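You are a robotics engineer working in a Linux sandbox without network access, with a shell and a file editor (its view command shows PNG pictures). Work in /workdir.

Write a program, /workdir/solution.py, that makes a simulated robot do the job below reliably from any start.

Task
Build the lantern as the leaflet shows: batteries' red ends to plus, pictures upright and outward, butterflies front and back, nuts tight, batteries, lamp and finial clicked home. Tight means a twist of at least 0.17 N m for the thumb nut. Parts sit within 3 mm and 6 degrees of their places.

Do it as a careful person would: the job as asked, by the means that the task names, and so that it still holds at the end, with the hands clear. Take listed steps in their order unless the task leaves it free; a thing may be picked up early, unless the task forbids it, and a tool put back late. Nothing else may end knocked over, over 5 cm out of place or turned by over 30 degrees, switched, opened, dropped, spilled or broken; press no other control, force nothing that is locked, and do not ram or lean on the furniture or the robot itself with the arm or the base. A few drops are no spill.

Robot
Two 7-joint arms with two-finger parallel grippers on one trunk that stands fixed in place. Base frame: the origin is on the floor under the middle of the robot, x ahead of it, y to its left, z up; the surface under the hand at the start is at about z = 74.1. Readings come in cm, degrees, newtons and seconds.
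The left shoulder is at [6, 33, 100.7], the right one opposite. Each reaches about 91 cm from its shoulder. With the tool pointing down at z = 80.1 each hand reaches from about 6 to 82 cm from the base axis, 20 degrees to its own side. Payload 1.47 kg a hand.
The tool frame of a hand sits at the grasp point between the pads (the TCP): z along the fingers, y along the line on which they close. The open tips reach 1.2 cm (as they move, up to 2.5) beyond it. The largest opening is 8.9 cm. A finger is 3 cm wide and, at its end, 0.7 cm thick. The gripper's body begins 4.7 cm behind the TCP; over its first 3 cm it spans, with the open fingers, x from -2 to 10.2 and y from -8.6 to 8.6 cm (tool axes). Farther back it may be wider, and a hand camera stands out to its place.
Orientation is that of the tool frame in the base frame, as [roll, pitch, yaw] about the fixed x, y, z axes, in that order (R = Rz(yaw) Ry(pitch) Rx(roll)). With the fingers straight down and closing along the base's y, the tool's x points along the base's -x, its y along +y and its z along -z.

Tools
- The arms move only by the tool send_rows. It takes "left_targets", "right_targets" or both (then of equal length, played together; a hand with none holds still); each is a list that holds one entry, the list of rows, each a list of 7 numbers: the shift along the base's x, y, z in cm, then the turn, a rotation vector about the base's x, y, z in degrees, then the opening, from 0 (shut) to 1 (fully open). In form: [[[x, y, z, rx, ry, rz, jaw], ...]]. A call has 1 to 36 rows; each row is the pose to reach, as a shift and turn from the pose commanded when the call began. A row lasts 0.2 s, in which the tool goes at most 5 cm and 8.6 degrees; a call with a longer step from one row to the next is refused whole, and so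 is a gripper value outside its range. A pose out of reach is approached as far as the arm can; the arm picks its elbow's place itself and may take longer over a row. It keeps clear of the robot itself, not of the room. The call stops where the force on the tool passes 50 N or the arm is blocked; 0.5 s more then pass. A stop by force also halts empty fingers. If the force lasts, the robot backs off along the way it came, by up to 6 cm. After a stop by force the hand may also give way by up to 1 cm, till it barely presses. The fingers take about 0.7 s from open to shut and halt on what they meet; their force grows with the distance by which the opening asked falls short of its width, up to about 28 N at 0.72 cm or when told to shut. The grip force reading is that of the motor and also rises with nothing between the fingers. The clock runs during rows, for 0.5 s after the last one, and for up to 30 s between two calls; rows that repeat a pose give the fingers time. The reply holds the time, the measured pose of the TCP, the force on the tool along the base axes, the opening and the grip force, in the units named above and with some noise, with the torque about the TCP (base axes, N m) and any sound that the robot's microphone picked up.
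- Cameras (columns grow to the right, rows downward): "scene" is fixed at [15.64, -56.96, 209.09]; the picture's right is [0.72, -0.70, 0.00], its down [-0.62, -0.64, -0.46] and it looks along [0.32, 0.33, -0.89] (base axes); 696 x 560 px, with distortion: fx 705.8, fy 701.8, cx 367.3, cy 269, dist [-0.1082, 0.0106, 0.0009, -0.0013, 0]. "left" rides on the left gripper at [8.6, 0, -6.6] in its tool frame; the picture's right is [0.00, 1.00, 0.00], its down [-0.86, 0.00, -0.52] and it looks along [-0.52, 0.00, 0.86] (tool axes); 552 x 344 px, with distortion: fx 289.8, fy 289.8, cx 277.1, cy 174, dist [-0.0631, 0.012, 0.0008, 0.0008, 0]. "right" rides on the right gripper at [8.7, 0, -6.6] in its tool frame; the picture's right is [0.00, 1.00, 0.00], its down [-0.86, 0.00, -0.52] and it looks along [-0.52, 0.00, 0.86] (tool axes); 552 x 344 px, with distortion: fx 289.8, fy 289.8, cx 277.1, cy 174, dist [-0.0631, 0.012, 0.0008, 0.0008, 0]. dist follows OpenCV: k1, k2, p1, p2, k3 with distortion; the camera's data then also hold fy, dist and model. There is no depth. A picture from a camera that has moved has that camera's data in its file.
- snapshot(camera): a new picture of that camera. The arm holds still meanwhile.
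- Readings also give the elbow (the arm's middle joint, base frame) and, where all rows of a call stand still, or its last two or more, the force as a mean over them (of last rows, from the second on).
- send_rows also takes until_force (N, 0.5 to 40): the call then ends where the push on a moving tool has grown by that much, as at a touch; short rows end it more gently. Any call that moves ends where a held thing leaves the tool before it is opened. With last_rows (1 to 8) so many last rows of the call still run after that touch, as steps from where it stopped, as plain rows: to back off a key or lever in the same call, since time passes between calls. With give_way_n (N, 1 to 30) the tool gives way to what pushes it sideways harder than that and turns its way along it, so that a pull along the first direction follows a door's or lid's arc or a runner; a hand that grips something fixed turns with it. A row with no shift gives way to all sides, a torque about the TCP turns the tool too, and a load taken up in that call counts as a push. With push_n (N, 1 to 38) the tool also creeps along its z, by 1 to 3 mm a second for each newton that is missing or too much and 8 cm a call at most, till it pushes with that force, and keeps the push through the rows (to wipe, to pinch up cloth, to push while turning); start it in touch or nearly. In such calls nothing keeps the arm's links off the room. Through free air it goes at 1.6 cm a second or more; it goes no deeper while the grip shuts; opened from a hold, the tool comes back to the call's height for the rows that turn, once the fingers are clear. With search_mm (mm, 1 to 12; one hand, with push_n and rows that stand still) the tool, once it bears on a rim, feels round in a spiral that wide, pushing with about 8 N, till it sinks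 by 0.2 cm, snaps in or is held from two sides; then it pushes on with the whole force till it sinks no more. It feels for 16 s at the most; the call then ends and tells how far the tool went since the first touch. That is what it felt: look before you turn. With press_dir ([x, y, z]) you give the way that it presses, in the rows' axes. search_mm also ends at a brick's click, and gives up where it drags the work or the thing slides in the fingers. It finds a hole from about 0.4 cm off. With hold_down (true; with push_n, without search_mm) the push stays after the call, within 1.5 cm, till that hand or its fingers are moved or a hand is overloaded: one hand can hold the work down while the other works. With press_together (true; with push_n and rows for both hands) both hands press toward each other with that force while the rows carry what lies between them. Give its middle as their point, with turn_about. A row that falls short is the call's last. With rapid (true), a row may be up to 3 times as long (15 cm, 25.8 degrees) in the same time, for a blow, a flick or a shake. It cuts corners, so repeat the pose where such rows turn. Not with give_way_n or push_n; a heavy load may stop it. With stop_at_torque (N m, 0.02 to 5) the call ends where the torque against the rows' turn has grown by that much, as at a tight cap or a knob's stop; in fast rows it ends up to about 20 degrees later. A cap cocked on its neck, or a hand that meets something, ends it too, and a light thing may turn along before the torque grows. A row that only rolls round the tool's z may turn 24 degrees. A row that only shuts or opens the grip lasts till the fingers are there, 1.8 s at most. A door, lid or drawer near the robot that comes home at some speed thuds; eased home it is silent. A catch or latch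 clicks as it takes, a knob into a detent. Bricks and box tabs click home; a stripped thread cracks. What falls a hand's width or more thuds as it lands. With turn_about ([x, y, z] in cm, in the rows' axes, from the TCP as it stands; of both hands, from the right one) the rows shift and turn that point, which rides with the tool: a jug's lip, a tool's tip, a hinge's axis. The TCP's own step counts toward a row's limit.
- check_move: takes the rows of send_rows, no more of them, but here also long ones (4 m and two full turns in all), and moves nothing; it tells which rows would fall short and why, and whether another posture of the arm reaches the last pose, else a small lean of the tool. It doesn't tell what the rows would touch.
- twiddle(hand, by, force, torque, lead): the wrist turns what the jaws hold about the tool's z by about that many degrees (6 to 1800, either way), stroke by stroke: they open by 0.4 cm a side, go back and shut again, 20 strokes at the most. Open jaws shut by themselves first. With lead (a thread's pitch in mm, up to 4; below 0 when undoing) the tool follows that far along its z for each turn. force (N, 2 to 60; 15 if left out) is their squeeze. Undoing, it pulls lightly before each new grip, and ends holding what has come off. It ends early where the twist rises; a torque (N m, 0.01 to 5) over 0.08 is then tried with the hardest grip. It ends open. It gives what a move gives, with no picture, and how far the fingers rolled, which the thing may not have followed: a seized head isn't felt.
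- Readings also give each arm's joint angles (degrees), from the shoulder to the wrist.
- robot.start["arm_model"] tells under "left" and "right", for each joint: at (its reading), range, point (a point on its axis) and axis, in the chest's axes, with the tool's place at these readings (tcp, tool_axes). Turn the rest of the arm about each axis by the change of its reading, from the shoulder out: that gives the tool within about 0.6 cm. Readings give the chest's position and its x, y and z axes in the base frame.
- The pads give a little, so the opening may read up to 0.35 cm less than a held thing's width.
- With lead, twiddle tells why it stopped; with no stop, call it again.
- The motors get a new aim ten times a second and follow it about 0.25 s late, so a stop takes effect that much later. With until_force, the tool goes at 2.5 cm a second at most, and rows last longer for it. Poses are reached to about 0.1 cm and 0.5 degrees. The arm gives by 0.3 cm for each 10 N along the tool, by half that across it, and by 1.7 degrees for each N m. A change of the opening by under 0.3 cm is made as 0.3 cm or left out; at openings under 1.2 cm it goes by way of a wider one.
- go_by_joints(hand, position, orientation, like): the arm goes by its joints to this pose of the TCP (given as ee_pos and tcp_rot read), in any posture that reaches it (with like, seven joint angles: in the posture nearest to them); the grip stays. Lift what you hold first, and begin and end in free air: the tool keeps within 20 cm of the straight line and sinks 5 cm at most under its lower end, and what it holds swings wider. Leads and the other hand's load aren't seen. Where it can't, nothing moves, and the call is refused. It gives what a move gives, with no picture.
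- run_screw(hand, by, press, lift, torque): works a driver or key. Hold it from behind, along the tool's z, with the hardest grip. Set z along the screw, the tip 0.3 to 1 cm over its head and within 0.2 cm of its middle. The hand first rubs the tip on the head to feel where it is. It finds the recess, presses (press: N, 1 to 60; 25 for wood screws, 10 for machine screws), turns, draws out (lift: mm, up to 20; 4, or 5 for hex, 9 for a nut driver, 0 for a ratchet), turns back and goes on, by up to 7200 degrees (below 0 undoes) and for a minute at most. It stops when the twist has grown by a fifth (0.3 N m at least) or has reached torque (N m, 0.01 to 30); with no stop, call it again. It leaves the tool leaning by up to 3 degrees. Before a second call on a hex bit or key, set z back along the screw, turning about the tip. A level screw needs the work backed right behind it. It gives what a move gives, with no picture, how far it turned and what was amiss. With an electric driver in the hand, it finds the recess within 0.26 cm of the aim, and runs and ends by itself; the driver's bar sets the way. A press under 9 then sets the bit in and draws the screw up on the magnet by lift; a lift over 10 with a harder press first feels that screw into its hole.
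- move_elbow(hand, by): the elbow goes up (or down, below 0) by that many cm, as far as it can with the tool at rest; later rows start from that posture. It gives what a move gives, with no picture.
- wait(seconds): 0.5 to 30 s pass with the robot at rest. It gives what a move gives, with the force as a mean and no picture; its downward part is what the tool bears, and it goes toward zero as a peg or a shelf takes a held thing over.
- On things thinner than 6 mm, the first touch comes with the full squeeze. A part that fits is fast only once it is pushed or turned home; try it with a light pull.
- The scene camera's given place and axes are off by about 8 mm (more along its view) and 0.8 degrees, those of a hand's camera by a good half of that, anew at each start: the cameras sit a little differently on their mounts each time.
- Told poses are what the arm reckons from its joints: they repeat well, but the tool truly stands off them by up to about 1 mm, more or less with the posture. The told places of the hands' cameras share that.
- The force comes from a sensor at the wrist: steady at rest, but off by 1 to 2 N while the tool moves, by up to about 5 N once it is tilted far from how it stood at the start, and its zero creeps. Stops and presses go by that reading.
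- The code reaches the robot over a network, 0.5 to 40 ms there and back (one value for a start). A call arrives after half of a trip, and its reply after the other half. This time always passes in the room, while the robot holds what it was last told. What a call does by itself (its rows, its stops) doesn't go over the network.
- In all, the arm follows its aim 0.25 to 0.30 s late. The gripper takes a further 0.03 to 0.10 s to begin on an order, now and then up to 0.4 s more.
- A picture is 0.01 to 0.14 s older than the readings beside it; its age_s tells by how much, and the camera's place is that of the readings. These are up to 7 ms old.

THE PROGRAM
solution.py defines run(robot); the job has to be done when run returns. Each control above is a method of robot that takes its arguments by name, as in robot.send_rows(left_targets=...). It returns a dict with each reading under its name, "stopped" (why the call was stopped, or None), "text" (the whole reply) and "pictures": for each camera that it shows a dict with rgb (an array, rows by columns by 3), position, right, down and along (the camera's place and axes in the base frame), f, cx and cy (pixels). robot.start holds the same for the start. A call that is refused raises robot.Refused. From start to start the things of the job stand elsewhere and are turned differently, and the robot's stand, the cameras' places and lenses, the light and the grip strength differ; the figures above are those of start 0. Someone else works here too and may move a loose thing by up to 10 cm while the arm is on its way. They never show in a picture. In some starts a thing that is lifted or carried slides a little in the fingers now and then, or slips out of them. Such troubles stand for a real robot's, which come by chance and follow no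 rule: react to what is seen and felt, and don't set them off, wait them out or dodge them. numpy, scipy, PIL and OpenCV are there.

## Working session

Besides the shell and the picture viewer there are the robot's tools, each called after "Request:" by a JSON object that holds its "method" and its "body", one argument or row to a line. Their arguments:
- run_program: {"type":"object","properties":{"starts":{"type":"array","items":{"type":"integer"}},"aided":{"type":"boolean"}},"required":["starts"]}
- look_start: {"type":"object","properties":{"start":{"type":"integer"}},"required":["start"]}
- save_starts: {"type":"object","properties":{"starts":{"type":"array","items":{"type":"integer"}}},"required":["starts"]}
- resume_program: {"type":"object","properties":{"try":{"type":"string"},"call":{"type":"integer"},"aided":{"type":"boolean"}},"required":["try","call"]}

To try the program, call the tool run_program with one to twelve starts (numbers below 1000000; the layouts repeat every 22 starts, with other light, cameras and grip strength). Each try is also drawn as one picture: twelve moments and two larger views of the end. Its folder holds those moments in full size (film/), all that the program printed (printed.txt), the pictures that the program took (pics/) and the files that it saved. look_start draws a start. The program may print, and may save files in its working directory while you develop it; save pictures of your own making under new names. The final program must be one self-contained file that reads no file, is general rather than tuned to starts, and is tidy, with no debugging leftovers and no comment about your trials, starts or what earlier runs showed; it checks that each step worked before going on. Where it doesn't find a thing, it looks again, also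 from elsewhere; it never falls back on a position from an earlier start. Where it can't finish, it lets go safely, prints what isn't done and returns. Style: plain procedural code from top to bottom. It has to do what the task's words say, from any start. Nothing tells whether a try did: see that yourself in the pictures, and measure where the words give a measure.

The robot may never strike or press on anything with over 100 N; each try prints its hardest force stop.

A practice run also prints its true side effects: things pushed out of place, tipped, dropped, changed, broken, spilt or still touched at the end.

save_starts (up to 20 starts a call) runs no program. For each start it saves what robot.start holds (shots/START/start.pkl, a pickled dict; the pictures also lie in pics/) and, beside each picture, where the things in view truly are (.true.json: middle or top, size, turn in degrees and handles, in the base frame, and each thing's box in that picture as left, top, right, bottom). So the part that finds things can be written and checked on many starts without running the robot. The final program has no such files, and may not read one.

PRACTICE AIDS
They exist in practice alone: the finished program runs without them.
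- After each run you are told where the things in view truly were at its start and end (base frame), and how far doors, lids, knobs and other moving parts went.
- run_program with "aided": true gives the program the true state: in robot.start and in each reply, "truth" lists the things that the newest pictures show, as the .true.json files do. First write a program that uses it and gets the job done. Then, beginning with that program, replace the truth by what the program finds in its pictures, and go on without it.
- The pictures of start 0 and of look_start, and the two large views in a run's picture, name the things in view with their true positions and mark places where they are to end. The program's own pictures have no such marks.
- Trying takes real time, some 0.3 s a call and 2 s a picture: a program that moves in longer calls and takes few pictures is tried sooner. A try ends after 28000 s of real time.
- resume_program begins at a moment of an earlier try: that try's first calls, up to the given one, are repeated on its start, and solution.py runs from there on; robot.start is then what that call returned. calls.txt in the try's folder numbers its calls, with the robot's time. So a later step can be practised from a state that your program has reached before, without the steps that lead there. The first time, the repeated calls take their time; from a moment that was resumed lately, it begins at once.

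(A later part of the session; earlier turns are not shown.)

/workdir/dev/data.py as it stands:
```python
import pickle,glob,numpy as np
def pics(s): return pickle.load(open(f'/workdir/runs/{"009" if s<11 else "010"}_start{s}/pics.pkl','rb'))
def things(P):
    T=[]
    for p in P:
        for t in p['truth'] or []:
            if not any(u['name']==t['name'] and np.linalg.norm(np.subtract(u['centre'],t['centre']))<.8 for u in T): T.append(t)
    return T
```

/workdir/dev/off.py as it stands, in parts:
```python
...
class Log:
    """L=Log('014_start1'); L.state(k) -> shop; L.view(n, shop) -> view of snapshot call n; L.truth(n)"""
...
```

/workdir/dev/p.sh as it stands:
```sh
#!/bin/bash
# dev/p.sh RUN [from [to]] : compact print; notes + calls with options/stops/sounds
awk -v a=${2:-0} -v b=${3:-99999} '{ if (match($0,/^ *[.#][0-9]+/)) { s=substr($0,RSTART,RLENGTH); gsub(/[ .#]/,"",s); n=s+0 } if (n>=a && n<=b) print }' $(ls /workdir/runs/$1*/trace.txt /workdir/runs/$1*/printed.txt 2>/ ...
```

```bash
cd /workdir && for s in 14 2 9; do echo == $s; PAT="stop_at|TROUBLE|touch nut|in nut|search_mm" W=300 dev/p.sh 018_start$s | sed -E "s/send [lr] //; s/stopped in row ([0-9]+).*torque grew.*/TQ row \1/; s/'stop_at_torque'/sat/; s/ o 2.2.//" | awk '/touch nut/{n++} n>=1' | head -14; done 2>&1 | head -45
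```

```text
== 14
#366 t507 touch nut 0.16
#366 t507 in nut 0.16
   .367 {sat: 0.08} [58.39 -6.59 87.76] F [0.3 -0.1 -0.6] T [0.08 0.03 0.01]
   .371 {sat: 0.08} [58.42 -6.59 87.72] F [0.3 -0.6 -0.3] T [0.06 0.05 0.01]
   .375 {sat: 0.08} [58.42 -6.59 87.64] F [1.0 -1.3 -0.3] T [0.05 0.09 -0.01]
   .379 {sat: 0.08} [58.45 -6.56 87.5] F [1.0 -0.7 -0.1] T [0.06 0.01 0]
   .383 {sat: 0.08} [58.42 -6.57 87.44] F [0.2 -1.2 -0.3] T [0.06 0.03 0]
   .387 {sat: 0.08} [58.41 -6.66 87.37] F [0 -3.3 0.3] T [0.06 0.02 0.04]
   .391 {sat: 0.08} [58.46 -6.55 87.3] F [1.0 -1.6 -0.3] T [0.02 0.08 -0.02]
   .395 {sat: 0.08} [58.41 -6.57 87.26] F [-0.3 0.7 0.3] T [0.02 -0.01 -0.07]TQ row 18
   .399 {sat: 0.24} [58.45 -6.68 87.24] F [0.4 0.5 -0.3] T [0.07 0.09 -0.07] TQ row 5
#409 t606 TROUBLE the nut does not sit in its place
#416 t616 TROUBLE the nut does not sit in its place
#433 t639 touch nut 0.85
== 2
#378 t586 touch nut 0.89
   .379 {'push_n': 8, 'press_dir': [0, 0, -1], 'search_mm': 3} [35.4 8.49 89.15] F [0.9 0.3 0.4] T [0.01 0.06 0] the right tool went since the first touch: [-0.08, -0.13, -0.5] stopped in row 5 (right hand): it sank and bears again, or is held from two sides
#379 t589 in nut 0.39
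   .380 {sat: 0.08} [35.4 8.48 89.1] F [-0.2 -0.5 -0.2] T [0.08 -0.01 0]
   .384 {sat: 0.08} [35.37 8.51 89.04] F [-0.3 0.1 0.2] T [0.02 0.01 0]
   .388 {sat: 0.08} [35.4 8.57 88.9] F [-2.5 1.5 -0.1] T [0.05 0 0.03]
   .392 {sat: 0.08} [35.39 8.51 88.88] F [-0.4 0.6 -0.1] T [-0.09 -0.03 -0.01]
   .396 {sat: 0.08} [35.4 8.57 88.78] F [-2.3 2.1 0.3] T [-0.05 -0.01 0.02]
   .400 {sat: 0.08} [35.37 8.52 88.72] F [-0.6 0.1 -0.1] T [0.01 -0.03 -0.02]
   .404 {sat: 0.08} [35.35 8.55 88.65] F [-1.9 2.4 0.1] T [-0.08 0.02 0.02]
   .408 {sat: 0.08} [35.38 8.57 88.52] F [-1.4 -1.2 0.1] T [0.01 0.04 -0.15] TQ row 15
   .412 {sat: 0.24} [35.34 8.7 88.64] F [-0.2 0.5 0.1] T [-0.01 -0.04 -0.09] TQ row 3
#431 t695 touch nut 0.88
   .432 {'push_n': 8, 'press_dir': [0, 0, -1], 'search_mm': 3} [35.2 -0.5 89.03] F [4.1 4.4 6.7] T [0.08 -0.15 -0.01] the right tool went since the first touch: [-0.1, 0.0, -0.69]
== 9
#336 t504 touch nut 1.04
   .337 {'push_n': 8, 'press_dir': [0, 0, -1], 'search_mm': 3} [41.31 22.91 87.83] F [1.4 0.1 0.7] T [0.01 0.1 0] the left tool went since the first touch: [-0.44, -0.2, -0.71] stopped in row 5 (left hand): it sank and bears again, or is held from two sides
#337 t509 in nut 0.32
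   .338 {sat: 0.08} [41.31 23.05 87.79] F [3.0 3.1 0.2] T [0.14 0.03 0.04]
   .342 {sat: 0.08} [41.35 22.92 87.77] F [1.3 0.1 0.4] T [0.04 0.13 0]
   .346 {sat: 0.08} [41.17 22.7 87.59] F [-2.2 -0.8 2.6] T [-0.01 0.09 0.02] left hand out of reach, approached as far as the arm can: row 13 (row 13: joint 2, 7 at its end (1 is at the shoulder); short by 0.1 cm and 7.0 degrees)
   .350 {sat: 0.08} [41.2 22.81 87.77] F [2.6 1.7 0.4] T [0.01 0.11 0] left hand out of reach, approached as far as the arm can: row 1 (row 1: joint 2, 7 at its end (1 is at the shoulder); short by 0.1 cm and 13.0 degrees)
   .354 {sat: 0.08} [41.09 22.68 87.9] F [3.0 0.9 1.1] T [0 0.05 0.01] left hand out of reach, approached as far as the arm can: row 1 (row 1: joint 2, 7 at its end (1 is at the shoulder); short by 0.1 cm and 13.0 degrees)
   .358 {sat: 0.08} [40.95 22.53 87.98] F [2.0 0.2 0.7] T [0.05 0.06 0.01]left hand out of reach, approached as far as the arm can: row 1 (row 1: joint 2, 7 at its end (1 is at the shoulder); short by 0.1 cm and 13.0 degrees)
   .362 {sat: 0.08} [40.78 22.38 88.01] F [3.1 -0.5 0.7] T [-0.01 0.08 -0.01] left hand out of reach, approached as far as the arm can: row 1 (row 1: joint 2, 7 at its end (1 is at the shoulder); short by 0.1 cm and 13.0 degrees)
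   .366 {sat: 0.08} [40.74 22.34 88.12] F [3.0 1.5 0.5] T [0.01 0.1 0.02] left hand out of reach, approached as far as the arm can: row 1 (row 1: joint 2, 7 at its end (1 is at the shoulder); short by 0.1 cm and 13.0 degrees)
   .370 {sat: 0.08} [40.64 22.16 88.16] F [2.5 2.6 0.5] T [0.07 0.02 0] left hand out of reach, approached as far as the arm can: row 1 (row 1: joint 2, 7 at its end (1 is at the shoulder); short by 0.1 cm and 13.0 degrees)
   .374 {sat: 0.08} [40.44 22.0 88.28] F [2.7 -0.8 0.4] T [-0.01 0.07 -0.01]left hand out of reach, approached as far as the arm can: row 1 (row 1: joint 2, 7 at its end (1 is at the shoulder); short by 0.1 cm and 13.0 degrees)
   .378 {sat: 0.08} [40.38 21.93 88.32] F [3.0 2.2 0.6] T [-0.01 0.06 0.01]left hand out of reach, approached as far as the arm can: row 1 (row 1: joint 2, 7 at its end (1 is at the shoulder); short by 0.1 cm and 13.0 degrees)
```

```bash
cd /workdir && cat > dev/t.py <<'E'
exec(open('/workdir/dev/off.py').read())
for run,a,b in (('018_start9',337,351),('018_start2',433,495)):
    L=Log(run)
    for n in range(a,b):
        name,kw,r=L.calls[n];h='left' if 'left_targets' in kw else 'right'
        if name=='send_rows' and abs(kw[h+'_targets'][0][-1][5])>5 and (run[-1]=='9' or ('stop_at_torque' in kw and n>450)): print(n,round(kw[h+'_targets'][0][-1][5]),np.round(r[h+'_joint angles']).astype(int),r[h+'_force'],r[h+'_wrist_torque'][2],r[h+'_ee_pos'],(r['stopped'] or '')[:18])
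E
python dev/t.py | head -30; for s in 5 14; do grep -E "stop_at_torque': 0.24" runs/018_start$s/trace.txt | sed -E 's/.*T (\[[^]]*\]) o [0-9.]+ ?(.{0,18}).*/\1 \2/' | tr '\n' ';'; echo; done
```

```text
338 -108 [ 28 -12 -12 146  -4  46 -64] [3.0, 3.1, 0.2] 0.04 [41.31, 23.05, 87.79] 
340 86 [ 18 -12  -2 146   0  46  20] [0.8, 0.0, 0.5] 0.01 [41.27, 22.93, 87.8] 
342 -130 [  34  -13  -18  146   -6   47 -106] [1.3, 0.1, 0.4] 0.0 [41.35, 22.92, 87.77] 
344 44 [ 29 -12 -13 146  -4  46 -64] [0.7, 0.1, 0.2] 0.0 [41.25, 22.96, 87.7] 
346 -214 [ 124 -116  -59  138  -87  129 -176] [-2.2, -0.8, 2.6] 0.02 [41.17, 22.7, 87.59] 
348 -25 [ 124 -115  -59  137  -86  129 -175] [0.5, -0.1, 0.4] 0.01 [41.17, 22.79, 87.77] 
350 -326 [ 123 -115  -59  137  -86  129 -175] [2.6, 1.7, 0.4] 0.0 [41.2, 22.81, 87.77] 
451 -230 [ 30   0  18 132   0  49  88] [-0.5, -0.1, -0.1] -0.02 [34.89, -0.81, 88.45] stopped in row 13 
455 -70 [ 29   0  19 132   0  49  68] [-0.3, -0.3, -0.1] 0.0 [34.92, -0.84, 88.45] 
456 -82 [ 29   0  19 132   0  49  94] [0.1, -0.3, 0.5] -0.02 [34.88, -0.81, 88.45] stopped in row 3 (
460 -70 [ 28   0  20 132   0  49  74] [-1.0, -1.0, 0.5] 0.08 [34.9, -0.83, 88.45] 
461 -76 [ 28  -1  20 132   1  48 150] [-0.2, 0.6, 0.0] 0.0 [34.85, -0.83, 88.44] 
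465 -300 [ 28  -1  21 132   0  48 -16] [-0.8, -0.6, 0.4] -0.02 [34.83, -0.84, 88.44] stopped in row 11 
469 -70 [ 27  -1  21 132   0  48 -36] [-0.3, 0.0, 0.2] 0.05 [34.84, -0.83, 88.43] 
470 -186 [ 26  -1  22 132   1  48 149] [0.2, -0.1, 0.5] 0.08 [34.83, -0.83, 88.43] 
474 -300 [  27   -1   21  133    0   48 -106] [0.4, 0.2, 0.3] -0.03 [34.86, -0.88, 88.43] stopped in row 4 (
478 -70 [ 27  -1  21 132   0  48 -80] [-0.1, 0.1, 0.1] 0.05 [34.85, -0.91, 88.45] 
479 -230 [ 26  -1  22 132   0  48   9] [-0.9, 0.3, 0.0] -0.05 [34.79, -0.89, 88.43] stopped in row 8 (
483 -70 [ 26  -1  22 132   0  48 -12] [0.0, 0.5, -0.1] 0.06 [34.81, -0.88, 88.43] 
484 -162 [ 24  -1  24 133   0  48 150] [0.2, 0.3, 0.0] 0.04 [34.74, -0.88, 88.43] 
488 -300 [ 26  -1  22 133   0  48 -69] [-0.2, 0.7, 0.1] -0.03 [34.76, -0.93, 88.43] stopped in row 7 (
492 -70 [ 26  -1  22 133   1  48 -80] [0.1, 0.0, 0.1] 0.05 [34.75, -0.92, 88.43] 
493 -230 [ 23  -1  25 133   1  48 150] [-1.1, -1.1, 2.9] 0.05 [34.71, -0.94, 88.44] 
[-0.06 0.08 -0.05] stopped in row 6 (;[-0.03 -0.02 -0.17] stopped in row 15 ;[-0.15 -0.1 -0.14] stopped in row 10 ;[-0.07 -0.03 -0.11] stopped in row 3 (;
[0.07 0.09 -0.07] stopped in row 5 (;[0.14 0.03 -0.13] stopped in row 11 ;[0.04 0.07 -0.1] stopped in row 3 (;[0.13 0.01 -0.15] stopped in row 8 (;
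```

```bash
cd /workdir && ls && wc -l src/*.py && cat src/40_plan.py src/45_arm.py
```

```text
__pycache__
dev
pics
runs
shots
solution.py
src
src_ctx3
start0
view
  149 src/10_basics.py
  194 src/20_shapes.py
   58 src/25_kinds.py
  161 src/30_vision.py
  154 src/35_find.py
  183 src/40_plan.py
  142 src/45_arm.py
  171 src/50_look.py
  108 src/55_handle.py
  238 src/60_job.py
 1558 total


# ---------------------------------------------------------------- planning
# The "shop" is a dict with the robot and its last reply, the arms, the table's height, the things that were found
# (kind, pose and, once built in, the seat in the base's frame), the low clutter that is not part of the kit, and the
# poses of the tool at which a grasp has failed.

# How a part is set down: the heights over its goal at which it is lined up, how far the tool may tilt, the ledge
# (a height over the table) that the fingers must stay over, and how far the part may slide down once it is let go.
PLAINLY = {"heights": (3,), "most_tilt": 63, "ledge": 0.0, "slide": 0.3}


def tool_at(position, yaw, pitch=0.0):
    """The tool pointing down with its camera looking towards yaw, and pitched that way."""
    return shift(*position) @ turn(Z, yaw) @ turn(Y, 180 - pitch)


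def tilt(tool):
    return 180 - lean(tool)


def hand_boxes(narrow, wide):
    """The room that the hand takes at openings from narrow to wide, as boxes (x0, x1, y0, y1, z0, z1) for y >= 0."""
    tip, half = tip_depth(narrow), min(wide, FULL_OPENING) / 2
    return np.array([[-1.55, 1.55, narrow / 2, half + 0.75, -3, tip], [-0.8, 0.8, half, half + 1.45, -3, tip - 1],
                     [-1.5, 1.5, half, half + 2.5, -5, tip - 3.5], [-1.3, 1.3, half, min(half + 5.1, 8.6), -10, tip - 5.3],
                     [-2.2, 3.2, -1, 5.3, -15, -4.6], [-3.8, 3.8, -1, 5.3, -15, -7.9], [-5.6, 0, -1, 2, -12, -8.2],
                     [0, 10.8, -1, 1.6, -12, -6.5], [-5.5, 5.5, -1, 5.5, -28, -14]])


def gap_to_boxes(points, boxes):
    if not len(points):
        return 99.0
    points = points.T.copy()
    return np.maximum(boxes[:, ::2, None] - points, points - boxes[:, 1::2, None]).max(axis=1).min()


def hand_gap(tool, boxes, points):
    """The hand's distance from the nearest of the points."""
    local = apply(inverse(tool), points)
    local[:, 1] = np.abs(local[:, 1])
    return gap_to_boxes(local[(local[:, 1] < 13) & (np.abs(local[:, 0] - 2) < 13) & (local[:, 2] < 7)], boxes)


def body_height(tool, boxes):
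    """The height of the lowest corner of the hand, leaving out the fingers."""
    spans = boxes[2:].reshape(-1, 3, 2) * tool[2, :3, None]
    return tool[2, 3] + np.min(spans[:, 0].min(axis=1) - np.abs(spans[:, 1, 1]) + spans[:, 2].min(axis=1))


def finger_height(tool, opening):
    """The height of the lowest corner of the fingertips."""
    return tool[2, 3] + tip_depth(opening) * tool[2, 2] - 1.55 * abs(tool[2, 0])


def load_gap(kind, pose, points):
    cloud = cloud_of(KINDS[kind]["shape"])
    return gap_to_boxes(apply(inverse(pose), points), np.c_[cloud.min(axis=0), cloud.max(axis=0)].reshape(1, 6))


def forearm_gap(arm, joints, points):
    places = arm_shape(arm, joints)[0]
    links = np.r_[np.linspace(places[3], places[4], 6), places[5:]]
    near = points[points[:, 2] > links[:, 2].min() - 12]
    return length(near[:, None] - links).min() - 6.5 if len(near) else 99.0


def obstacles(shop, *left_out):
    return np.concatenate([shop["clutter"]] + [points_of(thing) for thing in others_than(shop, *left_out)])


def others_than(shop, *left_out):
    return [thing for thing in shop["things"] if not any(thing is other for other in left_out)]


def posture_for(shop, hand, tool, points):
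    """The most relaxed posture that reaches a pose with the wrist off the trunk and the table and the forearm off the
    points. As there may be walls, the arm stays about within the robot's width unless the tool itself is farther out."""
    for joints in postures(shop[hand], tool)[:12:2]:
        places = arm_shape(shop[hand], joints)[0]
        narrow = np.abs(places[:4, 1]).max() < 46 and np.abs(places[4:, 1]).max() < max(44, abs(tool[1, 3]) + 6)
        if narrow and np.all(places[4:, ::2] > [19, shop["table"] + 9]) and forearm_gap(shop[hand], joints, points) > 2:
            return joints
    return None


def pose_cost(shop, hand, tool, boxes, points):
    """How awkward and how tight a pose of the hand is; infinite where it cannot be taken."""
    if not within_reach(shop[hand], tool) or body_height(tool, boxes) < shop["table"] + 0.8:
        return np.inf
    gap = hand_gap(tool, boxes, points)
    joints = None if gap < 0.05 else posture_for(shop, hand, tool, points)
    return np.inf if joints is None else 0.4 * strain(joints) + 1.5 / (min(gap, 3) + 0.2)


def grasps(part):
    """The ways to pinch a part as it lies, the plainest first: each with the tool in the part's frame as "grip".
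    Where a slanting finger's corner would meet the table, the part is taken nearer to that corner."""
    floor, found = points_of(part)[:, 2].min(), []
    for pinch, width, deepest in KINDS[part["kind"]]["pinches"]:
        pose = part["pose"] @ pinch
        if tilt(pose) > 56 or abs(pose[2, 1]) > 0.25:
            continue
        room = max(pose[2, 3] - floor - max(0.14, (width / 2 + 1.6) * abs(pose[2, 1])), 0.2)
        for aside, least in ((0, 0.7 * deepest), (0.6, 0.7 * deepest), (1.2, 0.21), (1.5, 0.15)):
            depth = min((room - (1.55 - aside) * abs(pose[2, 0])) / -pose[2, 2], deepest)
            if depth > least:
                found.append({"grip": pinch @ shift(aside * np.sign(pose[2, 0].round(1)), 0, depth - tip_depth(width)),
                              "width": width, "depth": depth,
                              "cost": tilt(pose) / 10 + 15 * abs(pose[2, 1]) + 1.5 * aside ** 2 + width / 3})
                break
    return sorted(found, key=lambda grasp: grasp["cost"])


def backed_off(tool, distance):
    """Where the hand comes from on its way to a grasp."""
    return shift(*distance * unit(0.7 * Z - tool[:3, 2])) @ tool


def taking_cost(shop, hand, tool, width, points):
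    """How awkward it is to pinch something with the tool at a pose, and the opening with which to come."""
    unsighted = hand_gap(tool, np.array([[2, 6, -1, 1, -4, 0], [5, 9, -1, 1, -7, -3]]), points) < 0
    failures = sum(length(step_between(tool, failed) / [2, 2, 2, 25, 25, 25]) < 1 for failed in shop["failed"])
    for play, cost in ((1.6, 0), (0.7, 1)):
        boxes = hand_boxes(width, width + play)
        if hand_gap(tool, boxes, points) > 0.3 or play < 1:
            cost += pose_cost(shop, hand, tool, boxes, points)
            if cost < np.inf and all(pose_cost(shop, hand, backed_off(tool, d), boxes, points) < np.inf for d in (3, 7)):
                return cost + 2 * unsighted + 4 * failures, width + play
    return np.inf, None


def best_plan(shop, part, start, goals, how):
    """The cheapest hand, grasp and goal with which to take a part from the pose start and set it down, or None.
    The goals are (pose, cost) pairs."""
    points, best = obstacles(shop, part), {"cost": np.inf}
    for grasp, hand in itertools.product(grasps({**part, "pose": start}), HANDS):
        options = [goal for goal in goals if tilt(goal[0] @ grasp["grip"]) < how["most_tilt"]]
        if not options or grasp["cost"] + min(cost for _, cost in options) + 2 > best["cost"]:
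            continue
        taking, opening = taking_cost(shop, hand, start @ grasp["grip"], grasp["width"], points)
        boxes = hand_boxes(grasp["width"], grasp["width"] + LETTING_GO)
        for goal, cost in options:
            tool = goal @ grasp["grip"]
            slide = max(shop["table"] + how["ledge"] - finger_height(tool, grasp["width"]), 0)
            cost += grasp["cost"] + taking + tilt(tool) / 20 + 0.5 * shop[hand]["parked"]
            if cost + 1 < best["cost"] and slide < how["slide"]:
                cost += pose_cost(shop, hand, shift(z=slide) @ tool, boxes, points)
                if cost < best["cost"] and pose_cost(shop, hand, shift(z=how["heights"][0]) @ tool, boxes, points) < np.inf:
                    best = {**grasp, "cost": cost, "hand": hand, "opening": opening, "goal": goal}
    return best if best["cost"] < np.inf else None


def free_places(shop, part, radius):
    """Places on the table, well apart, with nothing else within radius: the handiest for both arms first."""
    points, chosen = obstacles(shop, part)[::2, :2], []
    places = np.array(list(itertools.product(np.arange(28, 62, 2), np.arange(-30, 31, 2), [shop["table"]])))
    gaps = np.array([length(points - place[:2]).min() for place in places]) - radius
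    for index in np.argsort(length(places[:, :2] - [41, 0]) - 1.5 * np.minimum(gaps, 5)):
        if gaps[index] > 0 and all(length(places[index] - other) > 7 for other in chosen):
            chosen.append(places[index])
    return chosen


def stopovers(shop, part):
    """Poses in which a part can be left on a free part of the table."""
    kind = KINDS[part["kind"]]
    places = free_places(shop, part, length(np.ptp(cloud_of(kind["shape"]), axis=0)) / 2 + 3)[:4]
    poses = [turn(Z, yaw) @ rest for rest, period, twists in kind["rests"] + kind.get("falls", []) if rest is not IN_RACK
             for yaw in (range(0, 360, 45) if period or len(twists) > 1 else [0])]
    return [shift(*place) @ pose for place in places for pose in poses]


def relay_plan(shop, part, goals, how):
    """The first leg of a part's way to one of the goals by one or two stopovers, or None."""
    stops = stopovers(shop, part)
    for manner in (how, PLAINLY):
        onward = [best_plan(shop, part, stop, goals, manner) for stop in stops]
        goals = [(stop, plan["cost"]) for stop, plan in zip(stops, onward) if plan]
        plan = best_plan(shop, part, part["pose"], goals, PLAINLY)
        if plan:
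            return plan
    return None


# ---------------------------------------------------------------- moving the arms
# A step that goes wrong raises RuntimeError, and the job then looks again and tries anew.

def tool_of(shop, hand):
    tool = shift(*shop["reply"][hand + "_ee_pos"])
    tool[:3, :3] = Rotation.from_euler("xyz", shop["reply"][hand + "_tcp_rot"], degrees=True).as_matrix()
    return tool


def opening_of(shop, hand):
    return shop["reply"][hand + "_opening"]


def send(shop, hand, steps, **options):
    """Plays rows of shifts and turns with the grip as it is set. Returns whether they ran to their end."""
    rows = [[*map(float, step), min(shop[hand]["jaw"] / FULL_OPENING, 1.0)] for step in steps]
    shop["reply"] = shop["robot"].send_rows(**{hand + "_targets": [rows]}, **options)
    shop["clicked"] |= "snap" in (shop["reply"].get("heard") or "")
    return not shop["reply"]["stopped"] and "out of reach" not in shop["reply"]["text"]


def move(shop, hand, target, speed=10.0, **options):
    """Moves the tool in a straight line. Returns whether it got there."""
    while True:
        step = step_between(tool_of(shop, hand), target)
        count = int(max(length(step[:3]) / (0.2 * speed), length(step[3:]) / 7)) + 1
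        arrived = send(shop, hand, [step * row / count for row in range(1, min(count, 36) + 1)], **options)
        if count <= 36 or not arrived:
            return arrived


def lift(shop, hand, height, speed=10.0, **options):
    return move(shop, hand, shift(z=height) @ tool_of(shop, hand), speed, **options)


def push_down(shop, hand, force, **options):
    send(shop, hand, [np.zeros(6)] * 5, push_n=force, press_dir=[0, 0, -1], **options)


def set_opening(shop, hand, opening):
    if opening != shop[hand]["jaw"]:
        shop[hand]["jaw"] = opening
        send(shop, hand, [np.zeros(6)])


def look(shop, hand):
    picture = shop["robot"].snapshot(camera=hand)["pictures"][hand]
    return make_view(picture, tool_of(shop, hand), opening_of(shop, hand), shop[hand]["eye"])


def require(condition, trouble):
    if not condition:
        raise RuntimeError(trouble)


def holding(shop, hand):
    load = shop[hand]["load"]
    return load is not None and opening_of(shop, hand) > load["width"] / 2


def free_gap(shop, hand, tool, points):
    """How far the hand and its load are from the points when the tool is at a pose."""
    opening, load = opening_of(shop, hand), shop[hand]["load"]
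    gap = hand_gap(tool, hand_boxes(opening, max(opening, shop[hand]["jaw"])), points)
    return min(gap, load_gap(load["part"]["kind"], tool @ inverse(load["grip"]), points)) if load else gap


def raised(shop, hand, tool, level, points):
    """A pose at least as high as level from which a straight, free line leads down to tool, or None."""
    rise = max(level - tool[2, 3], 0)
    inward = unit((shop[hand]["points"][0] - tool[:3, 3]) * [1, 1, 0])
    enough = min(free_gap(shop, hand, tool, points) - 0.05, 0.8)
    for slope in (0, 0.25, 0.6, 1.2):
        way = [shift(*(Z + slope * inward) * height) @ tool for height in np.linspace(rise, 0, int(rise / 1.5) + 1, endpoint=False)]
        if posture_for(shop, hand, way[0], points) is not None and all(free_gap(shop, hand, pose, points) > enough for pose in way):
            return way[0]
    return None


def swing_is_free(shop, hand, start, end, points):
    """Whether the arm keeps well off the points and the table while its joints go evenly from start to end."""
    load = shop[hand]["load"]
    for joints in np.linspace(start, end, int(np.abs(end - start).max() / 5) + 8):
        tool = arm_shape(shop[hand], joints)[1]
        lowest = min(body_height(tool, hand_boxes(0, FULL_OPENING)), tool[2, 3] - 3)
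        if load:
            lowest = min(lowest, points_of({**load["part"], "pose": tool @ inverse(load["grip"])})[:, 2].min())
        if min(lowest - shop["table"], free_gap(shop, hand, tool, points), forearm_gap(shop[hand], joints, points)) < 2.5:
            return False
    return True


def swing(shop, hand, start, end, splits=3):
    """Takes the joints evenly from one posture to another, in pieces where the tool would stray far from a straight line."""
    first, middle, last = [arm_shape(shop[hand], joints)[1] for joints in (start, (start + end) / 2, end)]
    if length((middle - (first + last) / 2)[:3, 3]) < 12 and middle[2, 3] > min(first[2, 3], last[2, 3]) - 3:
        try:
            shop["reply"] = shop["robot"].go_by_joints(
                hand=hand, position=last[:3, 3].tolist(), like=end.tolist(),
                orientation=Rotation.from_matrix(last[:3, :3]).as_euler("xyz", degrees=True).tolist())
        except shop["robot"].Refused:
            require(splits > 0, "the arm could not swing across")
        else:
            require(not shop["reply"]["stopped"], "the hand was stopped on its way across")
            return
    swing(shop, hand, start, (start + end) / 2, splits - 1)
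    swing(shop, hand, (start + end) / 2, end, splits - 1)


def travel(shop, hand, target):
    """Takes the tool up, across and down to a pose in free air, no higher than is needed to keep clear."""
    arm, points = shop[hand], obstacles(shop, shop[hand]["load"] and shop[hand]["load"]["part"])
    arm["parked"] = False
    for level in shop["table"] + np.arange(0, 50, 5):
        up, over = [raised(shop, hand, tool, level, points) for tool in (tool_of(shop, hand), target)]
        if up is None or over is None:
            continue
        starts, end = postures(arm, up), posture_for(shop, hand, over, points)
        start = starts[np.argmin(length(starts - shop["reply"][hand + "_joint angles"]))]
        if swing_is_free(shop, hand, start, end, points):
            require(up[2, 3] < tool_of(shop, hand)[2, 3] + 0.3 or move(shop, hand, up), "the hand was stopped on its way up")
            swing(shop, hand, start, end)
            require(over[2, 3] < target[2, 3] + 0.01 or move(shop, hand, target), "the hand was stopped on its way down")
            return
    raise RuntimeError("no free way was found")


def park(shop, hand):
    side = 1 if hand == "left" else -1
    if not shop[hand]["parked"]:
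        travel(shop, hand, tool_at([36, 40 * side, 106], 60 * side))
        shop[hand]["parked"] = True


def go_to(shop, hand, target, opening=0.0):
    """Travels with one hand, once the other is out of the way. The fingers narrow before the way or widen after it."""
    park(shop, HANDS[hand == "left"])
    set_opening(shop, hand, min(opening, shop[hand]["jaw"]))
    travel(shop, hand, target)
    set_opening(shop, hand, opening)
```

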